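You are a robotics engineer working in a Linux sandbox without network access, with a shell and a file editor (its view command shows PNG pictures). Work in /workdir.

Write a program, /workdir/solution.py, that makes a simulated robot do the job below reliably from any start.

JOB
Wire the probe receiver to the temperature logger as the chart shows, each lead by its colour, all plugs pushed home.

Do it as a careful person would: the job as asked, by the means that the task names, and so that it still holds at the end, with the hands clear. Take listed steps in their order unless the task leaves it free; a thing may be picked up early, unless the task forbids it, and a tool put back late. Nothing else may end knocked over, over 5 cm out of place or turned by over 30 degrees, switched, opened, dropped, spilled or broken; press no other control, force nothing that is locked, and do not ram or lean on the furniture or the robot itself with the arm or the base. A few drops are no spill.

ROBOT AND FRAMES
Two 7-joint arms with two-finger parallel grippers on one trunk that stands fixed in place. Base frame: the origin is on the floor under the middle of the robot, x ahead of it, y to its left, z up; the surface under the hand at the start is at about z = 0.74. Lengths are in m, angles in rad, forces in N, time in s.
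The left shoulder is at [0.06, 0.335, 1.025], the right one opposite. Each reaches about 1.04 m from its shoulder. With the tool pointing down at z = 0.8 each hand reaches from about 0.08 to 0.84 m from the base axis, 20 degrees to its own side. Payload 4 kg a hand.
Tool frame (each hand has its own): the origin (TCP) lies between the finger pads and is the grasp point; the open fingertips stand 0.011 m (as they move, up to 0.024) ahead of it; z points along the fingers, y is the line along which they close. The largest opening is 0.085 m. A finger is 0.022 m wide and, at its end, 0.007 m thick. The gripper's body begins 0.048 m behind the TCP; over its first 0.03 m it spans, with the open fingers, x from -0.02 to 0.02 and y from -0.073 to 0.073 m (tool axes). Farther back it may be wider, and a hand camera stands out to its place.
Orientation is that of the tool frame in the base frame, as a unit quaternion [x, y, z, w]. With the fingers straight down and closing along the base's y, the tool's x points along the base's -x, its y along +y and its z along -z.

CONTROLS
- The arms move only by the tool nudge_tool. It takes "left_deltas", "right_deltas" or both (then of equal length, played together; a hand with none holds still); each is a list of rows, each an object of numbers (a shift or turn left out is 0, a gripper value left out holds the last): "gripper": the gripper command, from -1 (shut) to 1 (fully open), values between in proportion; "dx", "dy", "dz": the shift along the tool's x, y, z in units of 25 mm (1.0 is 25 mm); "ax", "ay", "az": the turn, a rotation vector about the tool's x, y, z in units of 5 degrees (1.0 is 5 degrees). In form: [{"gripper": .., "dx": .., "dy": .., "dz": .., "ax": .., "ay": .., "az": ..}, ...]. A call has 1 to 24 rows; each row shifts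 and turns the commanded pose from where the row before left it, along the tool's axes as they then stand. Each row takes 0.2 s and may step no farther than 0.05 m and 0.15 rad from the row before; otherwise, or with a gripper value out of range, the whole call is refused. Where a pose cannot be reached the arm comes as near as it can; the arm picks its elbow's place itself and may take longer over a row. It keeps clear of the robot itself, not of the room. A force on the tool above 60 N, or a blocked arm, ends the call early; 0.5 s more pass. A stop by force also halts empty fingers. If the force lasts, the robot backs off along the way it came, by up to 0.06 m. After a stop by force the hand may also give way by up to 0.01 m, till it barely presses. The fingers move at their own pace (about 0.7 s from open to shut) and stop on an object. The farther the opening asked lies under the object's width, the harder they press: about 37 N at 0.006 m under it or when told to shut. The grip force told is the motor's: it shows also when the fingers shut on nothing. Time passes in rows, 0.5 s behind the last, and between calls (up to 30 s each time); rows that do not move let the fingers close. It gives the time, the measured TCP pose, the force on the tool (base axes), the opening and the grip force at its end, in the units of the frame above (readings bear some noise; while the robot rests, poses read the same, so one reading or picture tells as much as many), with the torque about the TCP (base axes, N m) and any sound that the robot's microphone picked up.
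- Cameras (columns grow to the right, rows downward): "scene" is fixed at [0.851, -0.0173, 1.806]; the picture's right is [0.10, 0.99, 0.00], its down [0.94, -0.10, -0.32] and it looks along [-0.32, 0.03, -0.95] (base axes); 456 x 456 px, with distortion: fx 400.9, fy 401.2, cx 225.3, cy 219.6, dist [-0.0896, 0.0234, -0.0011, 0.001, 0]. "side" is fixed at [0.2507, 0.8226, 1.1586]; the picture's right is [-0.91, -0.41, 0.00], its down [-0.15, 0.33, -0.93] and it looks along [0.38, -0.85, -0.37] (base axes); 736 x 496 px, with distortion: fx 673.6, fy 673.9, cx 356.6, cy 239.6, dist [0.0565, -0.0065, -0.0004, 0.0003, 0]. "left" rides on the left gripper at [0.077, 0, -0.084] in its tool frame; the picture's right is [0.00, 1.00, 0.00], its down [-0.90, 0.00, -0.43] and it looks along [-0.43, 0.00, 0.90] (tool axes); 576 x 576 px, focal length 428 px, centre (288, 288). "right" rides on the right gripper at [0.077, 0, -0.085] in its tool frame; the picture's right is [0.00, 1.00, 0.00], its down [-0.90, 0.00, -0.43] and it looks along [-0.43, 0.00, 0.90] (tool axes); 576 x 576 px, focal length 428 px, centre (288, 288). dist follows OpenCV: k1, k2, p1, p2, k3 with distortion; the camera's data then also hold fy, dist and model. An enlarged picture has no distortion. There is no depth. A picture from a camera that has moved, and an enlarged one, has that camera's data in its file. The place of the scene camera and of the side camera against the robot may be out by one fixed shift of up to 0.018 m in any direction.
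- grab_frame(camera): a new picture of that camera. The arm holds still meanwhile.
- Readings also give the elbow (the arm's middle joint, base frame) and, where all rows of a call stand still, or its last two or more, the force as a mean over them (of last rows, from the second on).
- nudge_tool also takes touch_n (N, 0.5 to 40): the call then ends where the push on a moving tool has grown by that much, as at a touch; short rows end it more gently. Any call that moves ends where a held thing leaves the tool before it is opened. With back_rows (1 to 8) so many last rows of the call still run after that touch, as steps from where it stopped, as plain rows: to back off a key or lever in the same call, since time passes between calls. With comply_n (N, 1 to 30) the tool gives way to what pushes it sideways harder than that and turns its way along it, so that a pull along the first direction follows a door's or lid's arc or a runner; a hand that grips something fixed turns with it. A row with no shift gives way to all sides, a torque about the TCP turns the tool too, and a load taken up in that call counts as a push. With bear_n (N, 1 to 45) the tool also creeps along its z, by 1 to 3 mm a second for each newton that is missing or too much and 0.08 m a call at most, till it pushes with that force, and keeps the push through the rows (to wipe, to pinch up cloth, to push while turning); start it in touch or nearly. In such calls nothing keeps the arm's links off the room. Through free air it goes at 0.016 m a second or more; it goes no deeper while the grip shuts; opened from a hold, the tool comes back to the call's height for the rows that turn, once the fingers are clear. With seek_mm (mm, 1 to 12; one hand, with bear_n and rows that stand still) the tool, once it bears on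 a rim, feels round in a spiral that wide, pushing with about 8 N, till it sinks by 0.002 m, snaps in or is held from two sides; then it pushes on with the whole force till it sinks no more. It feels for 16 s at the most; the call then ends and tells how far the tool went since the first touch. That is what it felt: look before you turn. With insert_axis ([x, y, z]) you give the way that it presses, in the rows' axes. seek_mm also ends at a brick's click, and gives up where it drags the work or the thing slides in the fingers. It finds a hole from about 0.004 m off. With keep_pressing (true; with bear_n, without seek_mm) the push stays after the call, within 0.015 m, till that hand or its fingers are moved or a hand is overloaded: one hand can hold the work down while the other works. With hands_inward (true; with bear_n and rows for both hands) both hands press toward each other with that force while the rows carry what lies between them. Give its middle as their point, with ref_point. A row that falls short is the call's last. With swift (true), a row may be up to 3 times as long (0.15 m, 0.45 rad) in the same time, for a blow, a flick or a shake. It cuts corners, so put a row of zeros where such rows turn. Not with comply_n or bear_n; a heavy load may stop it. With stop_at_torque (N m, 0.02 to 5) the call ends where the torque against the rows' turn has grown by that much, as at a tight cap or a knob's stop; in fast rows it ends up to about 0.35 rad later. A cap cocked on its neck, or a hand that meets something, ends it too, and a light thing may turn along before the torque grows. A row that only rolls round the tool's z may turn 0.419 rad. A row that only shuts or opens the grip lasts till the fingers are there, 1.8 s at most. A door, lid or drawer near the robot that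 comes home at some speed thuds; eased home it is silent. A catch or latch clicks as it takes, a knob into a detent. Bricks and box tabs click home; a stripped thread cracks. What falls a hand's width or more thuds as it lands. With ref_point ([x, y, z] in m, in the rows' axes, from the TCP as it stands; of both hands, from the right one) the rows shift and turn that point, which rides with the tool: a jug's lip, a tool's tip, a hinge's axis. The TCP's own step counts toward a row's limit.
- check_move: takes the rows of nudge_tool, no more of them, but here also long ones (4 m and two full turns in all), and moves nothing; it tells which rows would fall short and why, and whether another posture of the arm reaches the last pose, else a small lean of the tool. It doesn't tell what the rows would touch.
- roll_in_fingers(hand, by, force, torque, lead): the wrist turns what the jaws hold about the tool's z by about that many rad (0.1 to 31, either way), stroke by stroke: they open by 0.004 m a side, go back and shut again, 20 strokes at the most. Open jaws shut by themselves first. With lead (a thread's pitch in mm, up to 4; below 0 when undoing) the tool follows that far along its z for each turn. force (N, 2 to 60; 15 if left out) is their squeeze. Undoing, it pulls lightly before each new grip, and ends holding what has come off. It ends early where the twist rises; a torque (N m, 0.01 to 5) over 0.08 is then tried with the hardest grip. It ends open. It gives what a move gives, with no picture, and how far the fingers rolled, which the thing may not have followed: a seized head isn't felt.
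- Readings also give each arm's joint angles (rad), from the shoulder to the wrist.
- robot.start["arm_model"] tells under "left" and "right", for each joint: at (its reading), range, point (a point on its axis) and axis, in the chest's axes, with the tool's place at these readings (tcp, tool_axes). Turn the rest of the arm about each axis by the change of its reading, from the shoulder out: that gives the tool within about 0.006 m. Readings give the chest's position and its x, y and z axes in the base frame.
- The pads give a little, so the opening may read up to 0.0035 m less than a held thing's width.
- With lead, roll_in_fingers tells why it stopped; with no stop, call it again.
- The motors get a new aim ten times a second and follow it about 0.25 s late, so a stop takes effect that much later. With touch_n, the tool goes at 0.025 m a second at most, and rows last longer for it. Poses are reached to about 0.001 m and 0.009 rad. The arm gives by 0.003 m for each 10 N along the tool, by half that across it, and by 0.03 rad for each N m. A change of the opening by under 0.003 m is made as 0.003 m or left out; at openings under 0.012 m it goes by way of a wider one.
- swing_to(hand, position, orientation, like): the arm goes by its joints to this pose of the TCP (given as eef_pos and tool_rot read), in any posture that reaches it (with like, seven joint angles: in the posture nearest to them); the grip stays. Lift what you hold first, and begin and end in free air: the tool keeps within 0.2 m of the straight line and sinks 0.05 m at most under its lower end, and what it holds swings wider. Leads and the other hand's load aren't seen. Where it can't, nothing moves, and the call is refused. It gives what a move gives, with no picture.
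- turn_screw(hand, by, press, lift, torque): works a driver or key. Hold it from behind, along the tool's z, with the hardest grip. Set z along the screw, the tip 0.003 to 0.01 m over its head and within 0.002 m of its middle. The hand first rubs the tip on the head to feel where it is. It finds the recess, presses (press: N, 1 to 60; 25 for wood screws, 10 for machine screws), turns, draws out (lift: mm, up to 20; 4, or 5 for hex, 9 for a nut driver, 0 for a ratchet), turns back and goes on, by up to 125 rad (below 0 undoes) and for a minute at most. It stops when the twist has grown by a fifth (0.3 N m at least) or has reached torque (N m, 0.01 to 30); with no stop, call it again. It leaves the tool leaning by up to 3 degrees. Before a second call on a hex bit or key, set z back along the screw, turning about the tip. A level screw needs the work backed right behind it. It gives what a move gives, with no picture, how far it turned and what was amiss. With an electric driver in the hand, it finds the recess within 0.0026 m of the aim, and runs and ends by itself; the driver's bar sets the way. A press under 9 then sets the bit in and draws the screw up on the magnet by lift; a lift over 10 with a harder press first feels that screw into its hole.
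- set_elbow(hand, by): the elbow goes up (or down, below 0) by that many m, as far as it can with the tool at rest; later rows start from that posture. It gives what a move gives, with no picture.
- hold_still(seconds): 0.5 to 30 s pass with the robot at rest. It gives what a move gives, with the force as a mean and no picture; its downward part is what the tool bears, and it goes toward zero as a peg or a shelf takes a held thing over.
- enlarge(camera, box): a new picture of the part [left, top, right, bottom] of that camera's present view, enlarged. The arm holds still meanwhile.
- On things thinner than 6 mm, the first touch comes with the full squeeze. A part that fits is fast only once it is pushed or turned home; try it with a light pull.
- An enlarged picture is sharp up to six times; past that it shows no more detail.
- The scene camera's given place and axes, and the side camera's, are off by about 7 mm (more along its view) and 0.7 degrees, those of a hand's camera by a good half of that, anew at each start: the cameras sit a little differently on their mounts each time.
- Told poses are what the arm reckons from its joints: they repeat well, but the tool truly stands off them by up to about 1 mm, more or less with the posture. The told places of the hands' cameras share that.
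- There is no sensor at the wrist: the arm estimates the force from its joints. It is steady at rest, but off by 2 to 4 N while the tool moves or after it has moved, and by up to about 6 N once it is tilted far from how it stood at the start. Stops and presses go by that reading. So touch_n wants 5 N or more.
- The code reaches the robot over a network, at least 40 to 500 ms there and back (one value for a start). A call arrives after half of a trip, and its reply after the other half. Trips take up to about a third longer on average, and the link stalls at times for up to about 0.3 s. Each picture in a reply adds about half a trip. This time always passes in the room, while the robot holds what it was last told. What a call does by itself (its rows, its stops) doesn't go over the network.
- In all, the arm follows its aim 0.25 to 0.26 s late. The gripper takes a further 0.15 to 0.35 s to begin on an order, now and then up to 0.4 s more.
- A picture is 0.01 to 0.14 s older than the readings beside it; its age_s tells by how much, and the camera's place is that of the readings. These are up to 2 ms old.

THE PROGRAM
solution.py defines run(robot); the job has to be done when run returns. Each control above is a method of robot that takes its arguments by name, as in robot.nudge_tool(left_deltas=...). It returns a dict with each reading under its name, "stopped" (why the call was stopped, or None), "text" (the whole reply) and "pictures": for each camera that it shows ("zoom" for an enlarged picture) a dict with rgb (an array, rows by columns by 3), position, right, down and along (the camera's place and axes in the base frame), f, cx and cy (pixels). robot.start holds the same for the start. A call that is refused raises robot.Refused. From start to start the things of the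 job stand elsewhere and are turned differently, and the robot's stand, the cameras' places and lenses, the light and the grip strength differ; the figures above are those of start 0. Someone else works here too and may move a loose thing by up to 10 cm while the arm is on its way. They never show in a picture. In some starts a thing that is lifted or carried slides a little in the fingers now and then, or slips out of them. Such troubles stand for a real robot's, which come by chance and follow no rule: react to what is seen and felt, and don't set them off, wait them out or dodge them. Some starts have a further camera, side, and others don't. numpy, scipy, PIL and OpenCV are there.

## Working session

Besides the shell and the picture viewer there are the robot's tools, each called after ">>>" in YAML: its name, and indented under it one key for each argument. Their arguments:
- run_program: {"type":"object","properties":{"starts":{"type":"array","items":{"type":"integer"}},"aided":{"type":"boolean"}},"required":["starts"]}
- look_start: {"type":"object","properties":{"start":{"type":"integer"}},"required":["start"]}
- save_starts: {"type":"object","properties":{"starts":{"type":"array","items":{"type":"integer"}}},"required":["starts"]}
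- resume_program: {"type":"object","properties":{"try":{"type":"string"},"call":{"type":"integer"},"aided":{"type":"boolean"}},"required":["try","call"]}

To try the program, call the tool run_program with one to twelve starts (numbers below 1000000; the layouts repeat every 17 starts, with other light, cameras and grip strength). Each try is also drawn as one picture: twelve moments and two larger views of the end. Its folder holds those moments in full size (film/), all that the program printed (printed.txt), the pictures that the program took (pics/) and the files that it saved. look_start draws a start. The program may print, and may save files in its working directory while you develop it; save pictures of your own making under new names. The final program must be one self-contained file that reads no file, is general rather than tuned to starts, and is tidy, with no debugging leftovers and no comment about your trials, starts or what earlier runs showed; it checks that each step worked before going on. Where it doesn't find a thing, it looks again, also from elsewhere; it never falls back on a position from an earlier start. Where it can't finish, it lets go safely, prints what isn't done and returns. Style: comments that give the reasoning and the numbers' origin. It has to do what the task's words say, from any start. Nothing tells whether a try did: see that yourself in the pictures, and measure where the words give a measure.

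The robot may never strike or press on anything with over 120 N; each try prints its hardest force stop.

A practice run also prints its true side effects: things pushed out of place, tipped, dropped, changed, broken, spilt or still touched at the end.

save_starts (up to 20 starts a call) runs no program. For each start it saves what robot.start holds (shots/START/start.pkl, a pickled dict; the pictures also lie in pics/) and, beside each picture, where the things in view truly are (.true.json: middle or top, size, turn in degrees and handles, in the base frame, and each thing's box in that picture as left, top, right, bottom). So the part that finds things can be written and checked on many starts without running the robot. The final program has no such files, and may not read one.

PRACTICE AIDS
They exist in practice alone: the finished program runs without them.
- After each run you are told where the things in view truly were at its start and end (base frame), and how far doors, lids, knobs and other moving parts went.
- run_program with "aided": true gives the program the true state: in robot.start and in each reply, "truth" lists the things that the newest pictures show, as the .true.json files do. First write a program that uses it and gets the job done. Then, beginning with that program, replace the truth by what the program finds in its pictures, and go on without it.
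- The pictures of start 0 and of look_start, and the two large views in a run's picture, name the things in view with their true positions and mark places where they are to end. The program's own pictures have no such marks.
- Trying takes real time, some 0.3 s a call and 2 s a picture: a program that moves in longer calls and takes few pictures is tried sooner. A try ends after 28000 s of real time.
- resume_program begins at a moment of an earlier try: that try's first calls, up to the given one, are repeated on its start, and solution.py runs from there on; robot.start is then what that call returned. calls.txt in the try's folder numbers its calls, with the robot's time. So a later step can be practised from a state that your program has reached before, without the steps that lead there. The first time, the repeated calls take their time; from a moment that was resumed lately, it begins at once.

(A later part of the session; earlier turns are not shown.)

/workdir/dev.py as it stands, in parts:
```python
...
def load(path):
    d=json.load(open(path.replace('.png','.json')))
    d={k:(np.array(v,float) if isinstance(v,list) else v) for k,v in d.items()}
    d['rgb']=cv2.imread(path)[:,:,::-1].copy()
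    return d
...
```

View /workdir/v/a.png

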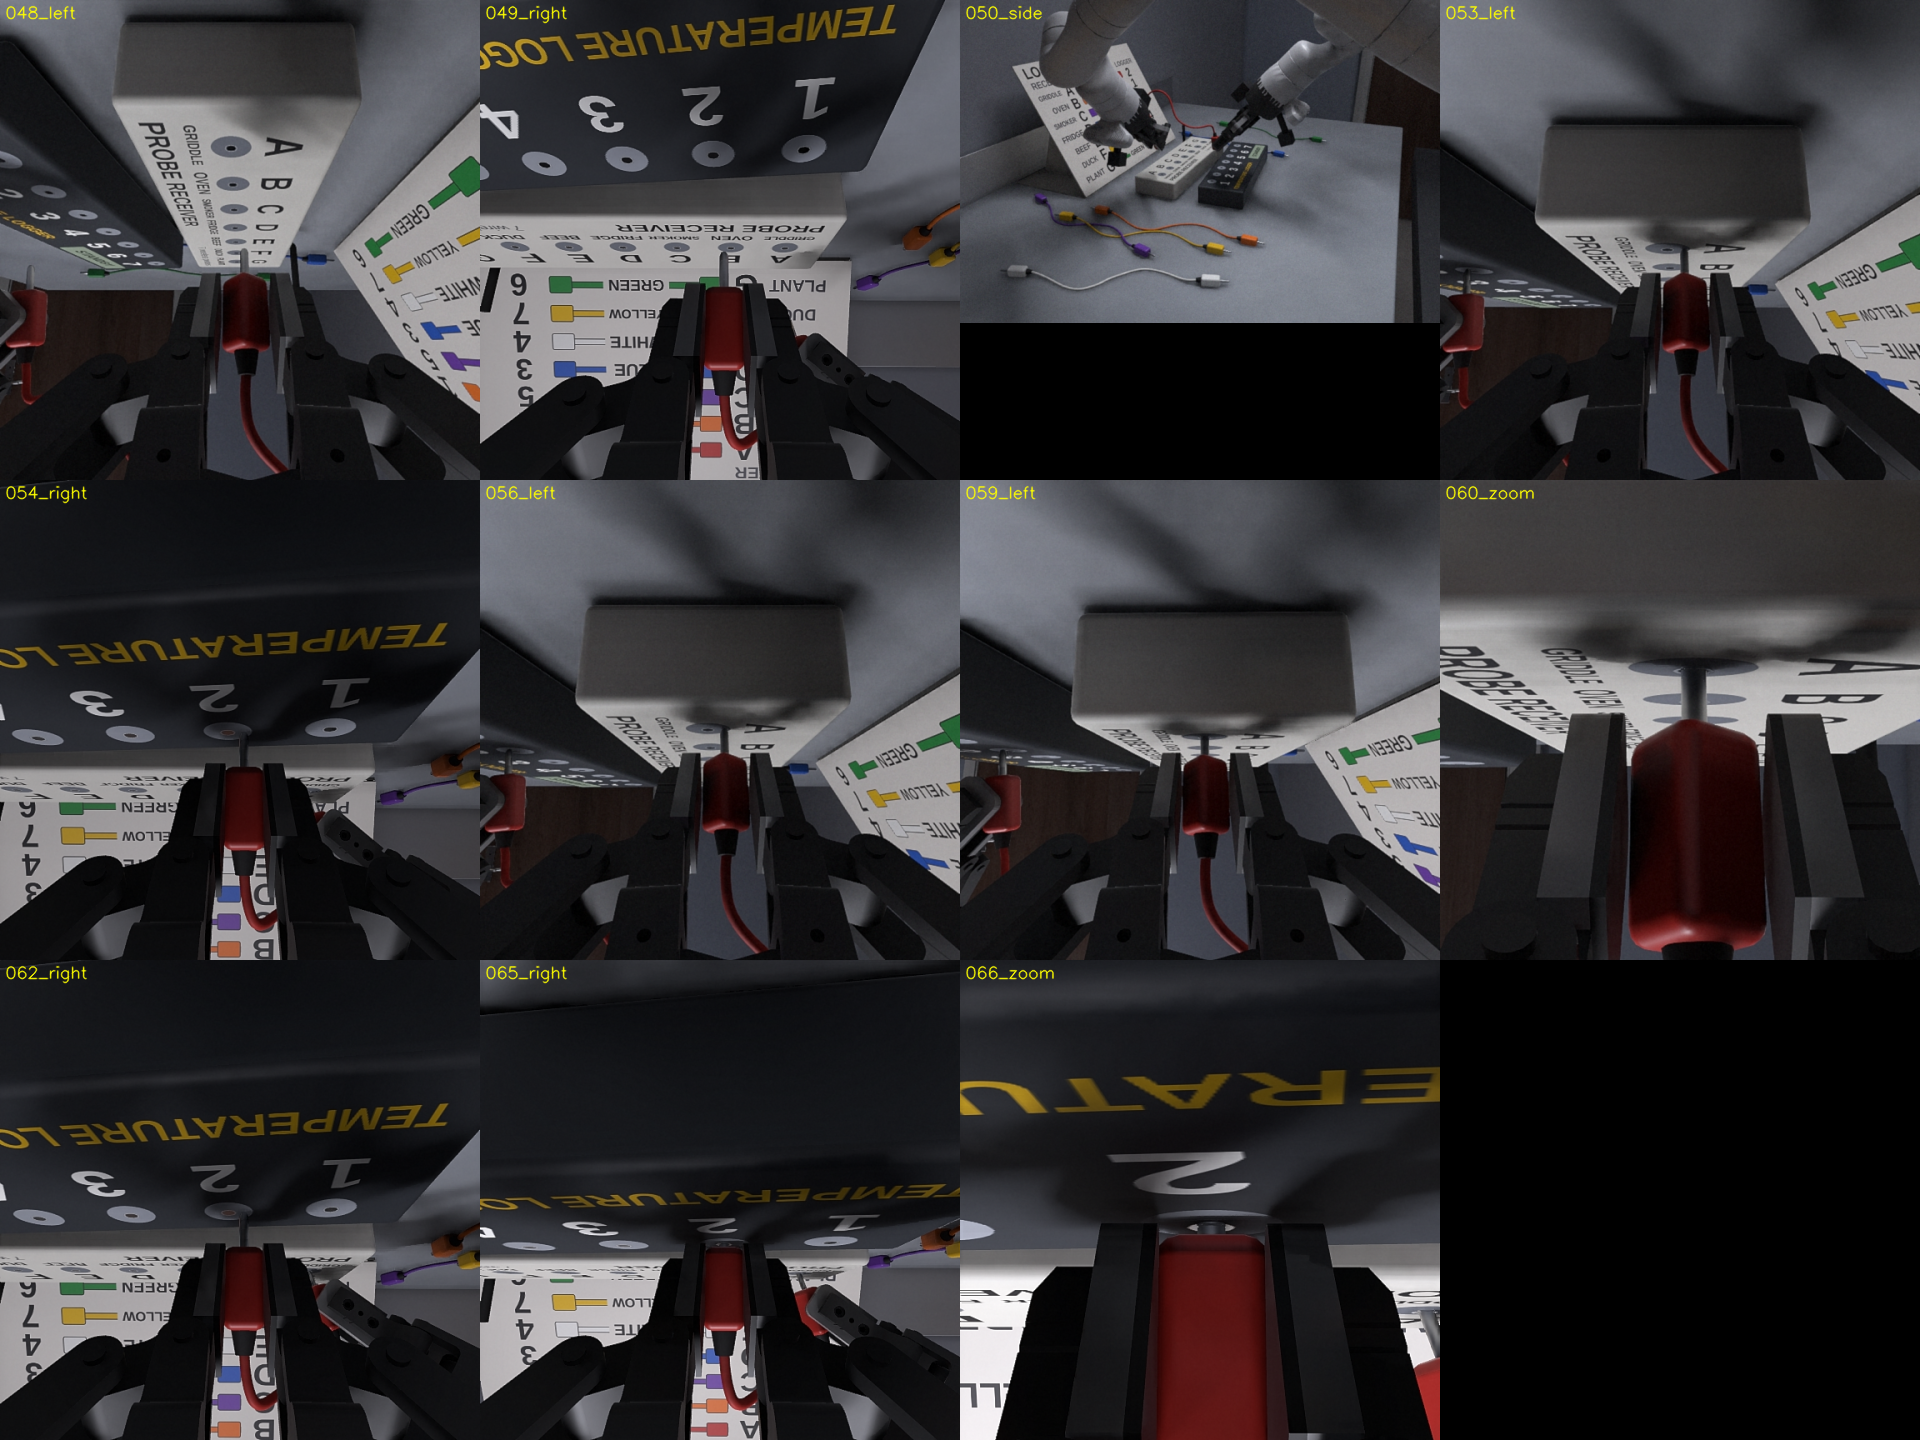

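```bash
cd /workdir; mkdir -p src; cat > src/a_base.py <<'EOF'
import cv2
import numpy as np
from scipy.optimize import least_squares, linear_sum_assignment
from scipy.spatial.transform import Rotation

UP = np.array([0.0, 0.0, 1.0])
HANDS = ("left", "right")
OTHER = {"left": "right", "right": "left"}
SIDE = {"left": 1.0, "right": -1.0}

TABLE_Z = 0.74
BOX_HEIGHT = 0.041
SOCKETS = 7
PITCH = 0.040
RING_RADIUS = 0.010
CAMERA_AT = np.array([0.077, 0.0, -0.084])


def unit(v):
    v = np.asarray(v, float)
    return v / np.linalg.norm(v)


def heading(degrees):
    a = np.radians(degrees)
    return np.array([np.cos(a), np.sin(a), 0.0])


def azimuth(v):
    return float(np.degrees(np.arctan2(v[1], v[0])))


def wrap(degrees, about=0.0):
    return (degrees - about + 180.0) % 360.0 - 180.0 + about


def turn(rotvec):
    return Rotation.from_rotvec(rotvec).as_matrix()


def rotvec(matrix):
    return Rotation.from_matrix(matrix).as_rotvec()


def tool_axes(yaw, lean=0.0):
    """Fingers down with the camera toward `yaw`; `lean` lays the wrist over to that side."""
    side, a = heading(yaw), np.radians(lean)
    z = -UP * np.cos(a) - side * np.sin(a)
    x = side * np.cos(a) - UP * np.sin(a)
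    return np.column_stack([x, np.cross(z, x), z])


class View:
    """A picture with its pinhole camera, corrected by the camera's mounting error."""

    def __init__(self, picture, mount=np.zeros(6), hand=None):
        self.hand = hand
        self.K = np.array([[picture["f"], 0, picture["cx"]],
                           [0, picture.get("fy", picture["f"]), picture["cy"]], [0, 0, 1.0]])
        self.rgb = np.ascontiguousarray(picture["rgb"])
        if picture.get("dist") is not None:
            self.rgb = cv2.undistort(self.rgb, self.K, np.asarray(picture["dist"], float))
        # The told centre counts from the picture's corner, OpenCV from the first pixel's middle.
        self.K[:2, 2] -= 0.5
        u, _, vt = np.linalg.svd(np.column_stack([picture[k] for k in ("right", "down", "along")]))
        self.told = np.asarray(picture["position"], float), u @ vt
        self.correct(mount)

    def correct(self, mount):
        position, axes = self.told
        self.position = position + axes @ mount[:3]
        self.axes = axes @ turn(mount[3:])

    def project(self, points):
        c = (np.asarray(points) - self.position) @ self.axes @ self.K.T
        return c[..., :2] / np.maximum(c[..., 2:], 1e-3)

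    def ray(self, pixels):
        pixels = np.asarray(pixels, float)
        d = np.concatenate([pixels, np.ones(pixels.shape[:-1] + (1,))], -1)
        d = d @ np.linalg.inv(self.K).T @ self.axes.T
        return d / np.linalg.norm(d, axis=-1, keepdims=True)

    def at_height(self, pixels, z):
        d = self.ray(pixels)
        return self.position + d * (z - self.position[2]) / d[..., 2:]

    def flatten(self, origin, across, down, size, image=None):
        """Resamples the plane whose pixel (column, row) lies at origin + column*across + row*down."""
        H = self.K @ self.axes.T @ np.column_stack([across, down, origin - self.position])
        flags = cv2.INTER_LINEAR | cv2.WARP_INVERSE_MAP
        flat = cv2.warpPerspective(self.rgb if image is None else image, H, size, flags=flags)
        seen = cv2.warpPerspective(np.full(self.rgb.shape[:2], 255, np.uint8), H, size, flags=flags) == 255
        columns, rows = np.arange(size[0]), np.arange(size[1])[:, None]
        return flat, seen & (H[2, 0] * columns + H[2, 1] * rows + H[2, 2] > 0)


class Plan:
    """A level rectangle seen from above, upright for the robot: x runs up, y to the left."""

    def __init__(self, low, high, z, step):
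        self.origin = np.array([high[0], high[1], z])
        self.across, self.down = np.array([0, -step, 0.0]), np.array([-step, 0, 0.0])
        self.size = int((high[1] - low[1]) / step) + 1, int((high[0] - low[0]) / step) + 1
        self.step = step

    def draw(self, view, image=None):
        return view.flatten(self.origin, self.across, self.down, self.size, image)

    def place(self, pixels):
        pixels = np.asarray(pixels, float)
        return self.origin + pixels[..., :1] * self.across + pixels[..., 1:] * self.down

    def pixel(self, points):
        d = self.origin - np.asarray(points, float)
        return np.stack([d[..., 1], d[..., 0]], -1) / self.step


def sample(image, pixels):
    """Bilinear samples of an image at an array of (column, row)."""
    flat = np.asarray(pixels, np.float32).reshape(-1, 2)
    count = len(flat)
    flat = np.concatenate([flat, np.zeros((-count % 1024, 2), np.float32)]).reshape(-1, 1024, 2)
    got = cv2.remap(image, flat, None, cv2.INTER_LINEAR, borderMode=cv2.BORDER_REPLICATE)
    return got.reshape((-1,) + image.shape[2:])[:count].reshape(np.shape(pixels)[:-1] + image.shape[2:])


def grey(rgb):
    return rgb.astype(np.float32).mean(-1)


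def peaks(score, least, spacing):
    """(column, row) of the local maxima of a score map, the best first."""
    top = cv2.dilate(score, np.ones((spacing, spacing), np.uint8))
    rows, columns = np.nonzero((score >= top) & (score > least))
    return np.column_stack([columns, rows])[np.argsort(-score[rows, columns])]
EOF
cat > src/b_sockets.py <<'EOF'


# ---------------------------------------------------------------- sockets

def fit_ring(image, centre, radius, sign):
    """Fits a circle to the rim of a socket's ring; None if too little of it is there."""
    angles = np.linspace(0, 2 * np.pi, 48, endpoint=False)
    spokes = np.column_stack([np.cos(angles), np.sin(angles)])
    radii = radius * np.linspace(0.72, 1.28, 29)
    for _ in range(2):
        profile = sample(image, centre + spokes[:, None] * radii[:, None])
        step = sign * (profile[:, :-2] - profile[:, 2:])
        weight = np.maximum(step - 0.5 * step.max(1, keepdims=True), 0) + 1e-9
        rim = centre + spokes * ((weight @ radii[1:-1]) / weight.sum(1))[:, None]
        clear = step.max(1) > 0.3 * np.median(step.max(1))
        good = clear
        for limit in (0.15, 0.08, 0.05):
            if good.sum() < 30:
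                return None
            a = np.column_stack([2 * rim, np.ones(len(rim))])
            x, y, c = np.linalg.lstsq(a[good], (rim[good] ** 2).sum(1), rcond=None)[0]
            centre, found = np.array([x, y]), np.sqrt(c + x * x + y * y)
            good = clear & (abs(np.linalg.norm(rim - centre, axis=1) - found) < limit * radius)
    return (centre, found) if good.sum() >= 32 and abs(found / radius - 1) < 0.14 else None


def find_rings(view, low, high, z):
    """Free sockets in a rectangle: a grey ring, lighter than the logger and darker than the receiver."""
    plan = Plan(low, high, z, 0.0007)
    flat, seen = plan.draw(view)
    image = cv2.GaussianBlur(grey(flat), (0, 0), 0.7)
    radius = RING_RADIUS / plan.step
    half = int(1.25 * radius)
    r = np.hypot(*np.mgrid[-half:half + 1, -half:half + 1]) / radius
    inside = cv2.erode(seen.astype(np.uint8), np.ones((2 * half + 1,) * 2, np.uint8))[half:-half, half:-half]
    rings = []
    for box, sign, around in (("logger", 1, 0.3), ("receiver", -1, 1.9)):
        template = np.where(r < 0.22, 0.3, np.where(r < 1, 1.0, around)).astype(np.float32)
        score = cv2.matchTemplate(image, cv2.GaussianBlur(template, (0, 0), 1.0), cv2.TM_CCOEFF_NORMED)
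        for peak in peaks(score * inside, 0.55, int(2 * radius))[:20]:
            ring = fit_ring(image, peak + float(half), radius, sign)
            if ring is None:
                continue
            patch = cv2.getRectSubPix(image, (2 * half + 1,) * 2, tuple(ring[0]))
            face, rim = np.median(patch[(r > 0.45) & (r < 0.8)]), np.median(patch[(r > 1.1) & (r < 1.25)])
            if sign * (face - rim) > 0.15 * max(face, rim) and patch[r < 0.25].min() < 0.93 * face:
                place = plan.place(ring[0])
                rings.append(dict(box=box, place=place, pixel=view.project(place), radius=ring[1] * plan.step))
    return rings
EOF
cat > src/m_arm.py <<'EOF'


# ---------------------------------------------------------------- moving

class Arms:
    """The two arms: turns lists of poses into rows, and keeps the latest readings."""

    def __init__(self, robot):
        self.robot = robot
        self.reading = robot.start
        self.aim = {hand: self.pose(hand) for hand in HANDS}
        self.mount = {hand: np.zeros(6) for hand in HANDS}

    def pose(self, hand):
        return (np.array(self.reading[hand + "_eef_pos"], float),
                Rotation.from_quat(self.reading[hand + "_tool_rot"]).as_matrix())

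    def width(self, hand):
        return self.reading[hand + "_grip_width"]

    def look(self, hand, box=None):
        if box is None:
            picture = self.robot.grab_frame(camera=hand)["pictures"][hand]
        else:
            picture = self.robot.enlarge(camera=hand, box=[int(b) for b in box])["pictures"]["zoom"]
        return View(picture, self.mount[hand], hand)

    @staticmethod
    def row(a, b):
        shift = a[1].T @ (b[0] - a[0]) / 0.025
        spin = np.degrees(rotvec(a[1].T @ b[1])) / 5
        return dict(zip(("dx", "dy", "dz", "ax", "ay", "az"), map(float, np.r_[shift, spin])))

    def move(self, paths, step=0.04, spin=0.13, opening=None, **options):
        """Plays {hand: [pose, ...]} together, leg by leg; tells whether the last poses were reached."""
        tracks = {hand: [self.aim[hand]] for hand in paths}
        for leg in zip(*paths.values()):
            starts = [track[-1] for track in tracks.values()]
            turns = [rotvec(a[1].T @ b[1]) for a, b in zip(starts, leg)]
            count = max(max(np.linalg.norm(b[0] - a[0]) / step, np.linalg.norm(w) / spin)
                        for a, b, w in zip(starts, leg, turns))
            count = max(1, int(np.ceil(count)))
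            for track, a, b, w in zip(tracks.values(), starts, leg, turns):
                track += [(a[0] + (b[0] - a[0]) * k / count, a[1] @ turn(w * k / count))
                          for k in range(1, count + 1)]
        total = len(next(iter(tracks.values()))) - 1
        for first in range(0, total, 24):
            last = min(first + 24, total)
            rows = {hand + "_deltas": [self.row(track[k], track[k + 1]) for k in range(first, last)]
                    for hand, track in tracks.items()}
            if opening is not None:
                for some in rows.values():
                    some[0]["gripper"] = grip_command(opening)
            self.reading = self.robot.nudge_tool(**rows, **options)
            self.trace(paths, tracks, last)
            reached = not self.reading["stopped"] and "out of reach" not in self.reading["text"]
            for hand, track in tracks.items():
                position, axes = self.pose(hand)
                near = (np.linalg.norm(position - track[last][0]) < 0.003
                        and np.linalg.norm(rotvec(axes.T @ track[last][1])) < 0.02)
                self.aim[hand] = track[last] if reached and near else (position, axes)
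            if not reached:
                return False
        return True

    def grip(self, hand, opening):
        self.reading = self.robot.nudge_tool(**{hand + "_deltas": [{"gripper": grip_command(opening)}]})
        self.trace([hand])

    def trace(self, hands, tracks=None, last=None):  # DEV
        r = self.reading  # DEV
        extra = [l for l in r["text"].split("\n") if not l.startswith(("clock", "left_", "right_", "chest", "left joints", "right joints"))]  # DEV
        for h in hands:  # DEV
            p = self.pose(h)[0]  # DEV
            e = "" if tracks is None else ((p - tracks[h][last][0]) * 1000).round(1)  # DEV
            print("   t", r["clock"], h, p, e, "F", r[h + "_wrist_force"], "w", r[h + "_grip_width"], "q", np.round(r[h + "_joint angles"], 2), "elb", r[h + "_elbow"][2], extra or "")  # DEV


def grip_command(opening):
    return float(np.clip(2 * opening / 0.085 - 1, -1, 1))
EOF
cat src/a_base.py src/b_sockets.py src/m_arm.py > solution.py; cat >> solution.py <<'EOF'
np.set_printoptions(precision=4,suppress=True,linewidth=200)
def run(robot):
    A=Arms(robot)
    rings=[r for h in HANDS for r in find_rings(View(robot.start['pictures'][h]),(0.4,-0.35),(0.85,0.35),0.781)]
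    print(len(rings))
    c=np.mean([r['place'] for r in rings],0) if len(rings)>6 else np.array([0.62,-0.02,0.781])
    P=np.array
    def eye(target,yaw,lean,dist):
        R=tool_axes(yaw,lean);d=R@P([-0.43,0,0.903])
        return target-dist*d-R@CAMERA_AT,R
    A.move({'left':[(P([0.45,0.33,1.05]),tool_axes(180))],'right':[(P([0.45,-0.2,1.05]),tool_axes(180))]})
    A.look('left')
    for p in (eye(c,180,0,0.30),(P([c[0]-0.09,c[1],0.97]),tool_axes(180,35)),eye(c+[0.03,0,0],180,35,0.26),eye(c,100,0,0.30),eye(c,20,-10,0.32)):
        A.move({'right':[p]});A.look('right')
    A.move({'right':[eye(P([0.62,-0.32,0.74]),0,-10,0.42)]});A.look('right')
    for p in (eye(c,270,0,0.30),eye(c,360,-10,0.30),eye(c,90,0,0.30),eye(c,90,35,0.26)):
        A.move({'left':[p]});A.look('left')
    A.move({'left':[eye(P([0.62,0.30,0.74]),0,-10,0.42)]});A.look('left')
EOF
cat > t1.py <<'EOF'
from solution import *
import pickle
for s in range(17):
    d=pickle.load(open('shots/%d/start.pkl'%s,'rb'))
    out=[]
    for h in HANDS:
        v=View(d['pictures'][h]);R=find_rings(v,(0.4,-0.35),(0.85,0.35),0.781)
        for b in ('logger','receiver'):
            P=np.array([r['place'] for r in R if r['box']==b]).reshape(-1,3)
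            out.append('%s %s %d %s'%(h[0],b[0],len(P),(P.mean(0)[:2].round(3),round(np.mean([r['radius'] for r in R if r['box']==b]),4)) if len(P) else ''))
    print(s,out,[k for k in d['pictures']['left'] if k in('dist','fy')])
EOF
python3 t1.py
```

```text
0 ['l l 5 (array([ 0.553, -0.015]), np.float64(0.009))', 'l r 3 (array([ 0.655, -0.042]), np.float64(0.0088))', 'r l 7 (array([ 0.563, -0.055]), np.float64(0.0092))', 'r r 5 (array([ 0.664, -0.083]), np.float64(0.0092))'] []
1 ['l l 2 (array([0.554, 0.068]), np.float64(0.009))', 'l r 1 (array([0.655, 0.028]), np.float64(0.0087))', 'r l 7 (array([ 0.561, -0.031]), np.float64(0.0092))', 'r r 7 (array([ 0.66 , -0.053]), np.float64(0.009))'] []
2 ['l l 2 (array([0.561, 0.045]), np.float64(0.0092))', 'l r 1 (array([ 0.671, -0.003]), np.float64(0.0092))', 'r l 7 (array([ 0.561, -0.042]), np.float64(0.0092))', 'r r 6 (array([ 0.669, -0.052]), np.float64(0.0091))'] []
3 ['l l 3 (array([0.618, 0.051]), np.float64(0.0091))', 'l r 1 (array([ 0.711, -0.012]), np.float64(0.0091))', 'r l 7 (array([ 0.617, -0.02 ]), np.float64(0.0091))', 'r r 5 (array([ 0.709, -0.031]), np.float64(0.009))'] []
4 ['l l 6 (array([0.629, 0.061]), np.float64(0.0092))', 'l r 4 (array([0.732, 0.105]), np.float64(0.0092))', 'r l 6 (array([0.621, 0.048]), np.float64(0.0091))', 'r r 3 (array([ 0.724, -0.014]), np.float64(0.0088))'] []
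5 ['l l 3 (array([0.583, 0.049]), np.float64(0.0094))', 'l r 3 (array([0.693, 0.004]), np.float64(0.0088))', 'r l 6 (array([ 0.577, -0.041]), np.float64(0.0093))', 'r r 5 (array([ 0.689, -0.051]), np.float64(0.009))'] []
6 ['l l 3 (array([0.559, 0.053]), np.float64(0.0093))', 'l r 2 (array([ 0.662, -0.005]), np.float64(0.0089))', 'r l 7 (array([ 0.563, -0.023]), np.float64(0.0091))', 'r r 4 (array([ 0.672, -0.081]), np.float64(0.009))'] []
7 ['l l 2 (array([0.559, 0.047]), np.float64(0.0091))', 'l r 2 (array([0.652, 0.041]), np.float64(0.0089))', 'r l 5 (array([ 0.564, -0.086]), np.float64(0.0092))', 'r r 6 (array([ 0.652, -0.075]), np.float64(0.0088))'] []
8 ['l l 2 (array([0.564, 0.044]), np.float64(0.0089))', 'l r 1 (array([ 0.665, -0.   ]), np.float64(0.0089))', 'r l 7 (array([ 0.563, -0.055]), np.float64(0.0093))', 'r r 6 (array([ 0.664, -0.062]), np.float64(0.0089))'] []
9 ['l l 1 (array([0.622, 0.173]), np.float64(0.0093))', 'l r 0 ', 'r l 6 (array([0.613, 0.041]), np.float64(0.0089))', 'r r 3 (array([ 0.71 , -0.038]), np.float64(0.0088))'] []
10 ['l l 3 (array([0.557, 0.04 ]), np.float64(0.0095))', 'l r 2 (array([0.661, 0.023]), np.float64(0.0091))', 'r l 5 (array([ 0.558, -0.068]), np.float64(0.0091))', 'r r 5 (array([ 0.658, -0.07 ]), np.float64(0.0088))'] []
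11 ['l l 1 (array([0.563, 0.151]), np.float64(0.0093))', 'l r 2 (array([0.68 , 0.131]), np.float64(0.0092))', 'r l 7 (array([0.562, 0.031]), np.float64(0.0091))', 'r r 5 (array([0.67 , 0.008]), np.float64(0.009))'] []
12 ['l l 5 (array([ 0.572, -0.044]), np.float64(0.0091))', 'l r 3 (array([ 0.674, -0.036]), np.float64(0.0088))', 'r l 4 (array([ 0.572, -0.137]), np.float64(0.0093))', 'r r 3 (array([ 0.674, -0.135]), np.float64(0.0092))'] []
13 ['l l 3 (array([ 0.581, -0.002]), np.float64(0.0095))', 'l r 3 (array([ 0.676, -0.029]), np.float64(0.0094))', 'r l 6 (array([ 0.574, -0.091]), np.float64(0.0094))', 'r r 5 (array([ 0.663, -0.12 ]), np.float64(0.0091))'] []
14 ['l l 5 (array([ 0.615, -0.052]), np.float64(0.0094))', 'l r 3 (array([ 0.72 , -0.093]), np.float64(0.0087))', 'r l 7 (array([ 0.618, -0.098]), np.float64(0.0092))', 'r r 6 (array([ 0.722, -0.121]), np.float64(0.009))'] []
15 ['l l 2 (array([0.61 , 0.047]), np.float64(0.0091))', 'l r 0 ', 'r l 7 (array([ 0.606, -0.052]), np.float64(0.0091))', 'r r 4 (array([ 0.706, -0.092]), np.float64(0.0087))'] []
16 ['l l 2 (array([0.552, 0.057]), np.float64(0.009))', 'l r 1 (array([0.647, 0.015]), np.float64(0.009))', 'r l 5 (array([ 0.566, -0.082]), np.float64(0.0093))', 'r r 7 (array([ 0.663, -0.066]), np.float64(0.0091))'] []
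```

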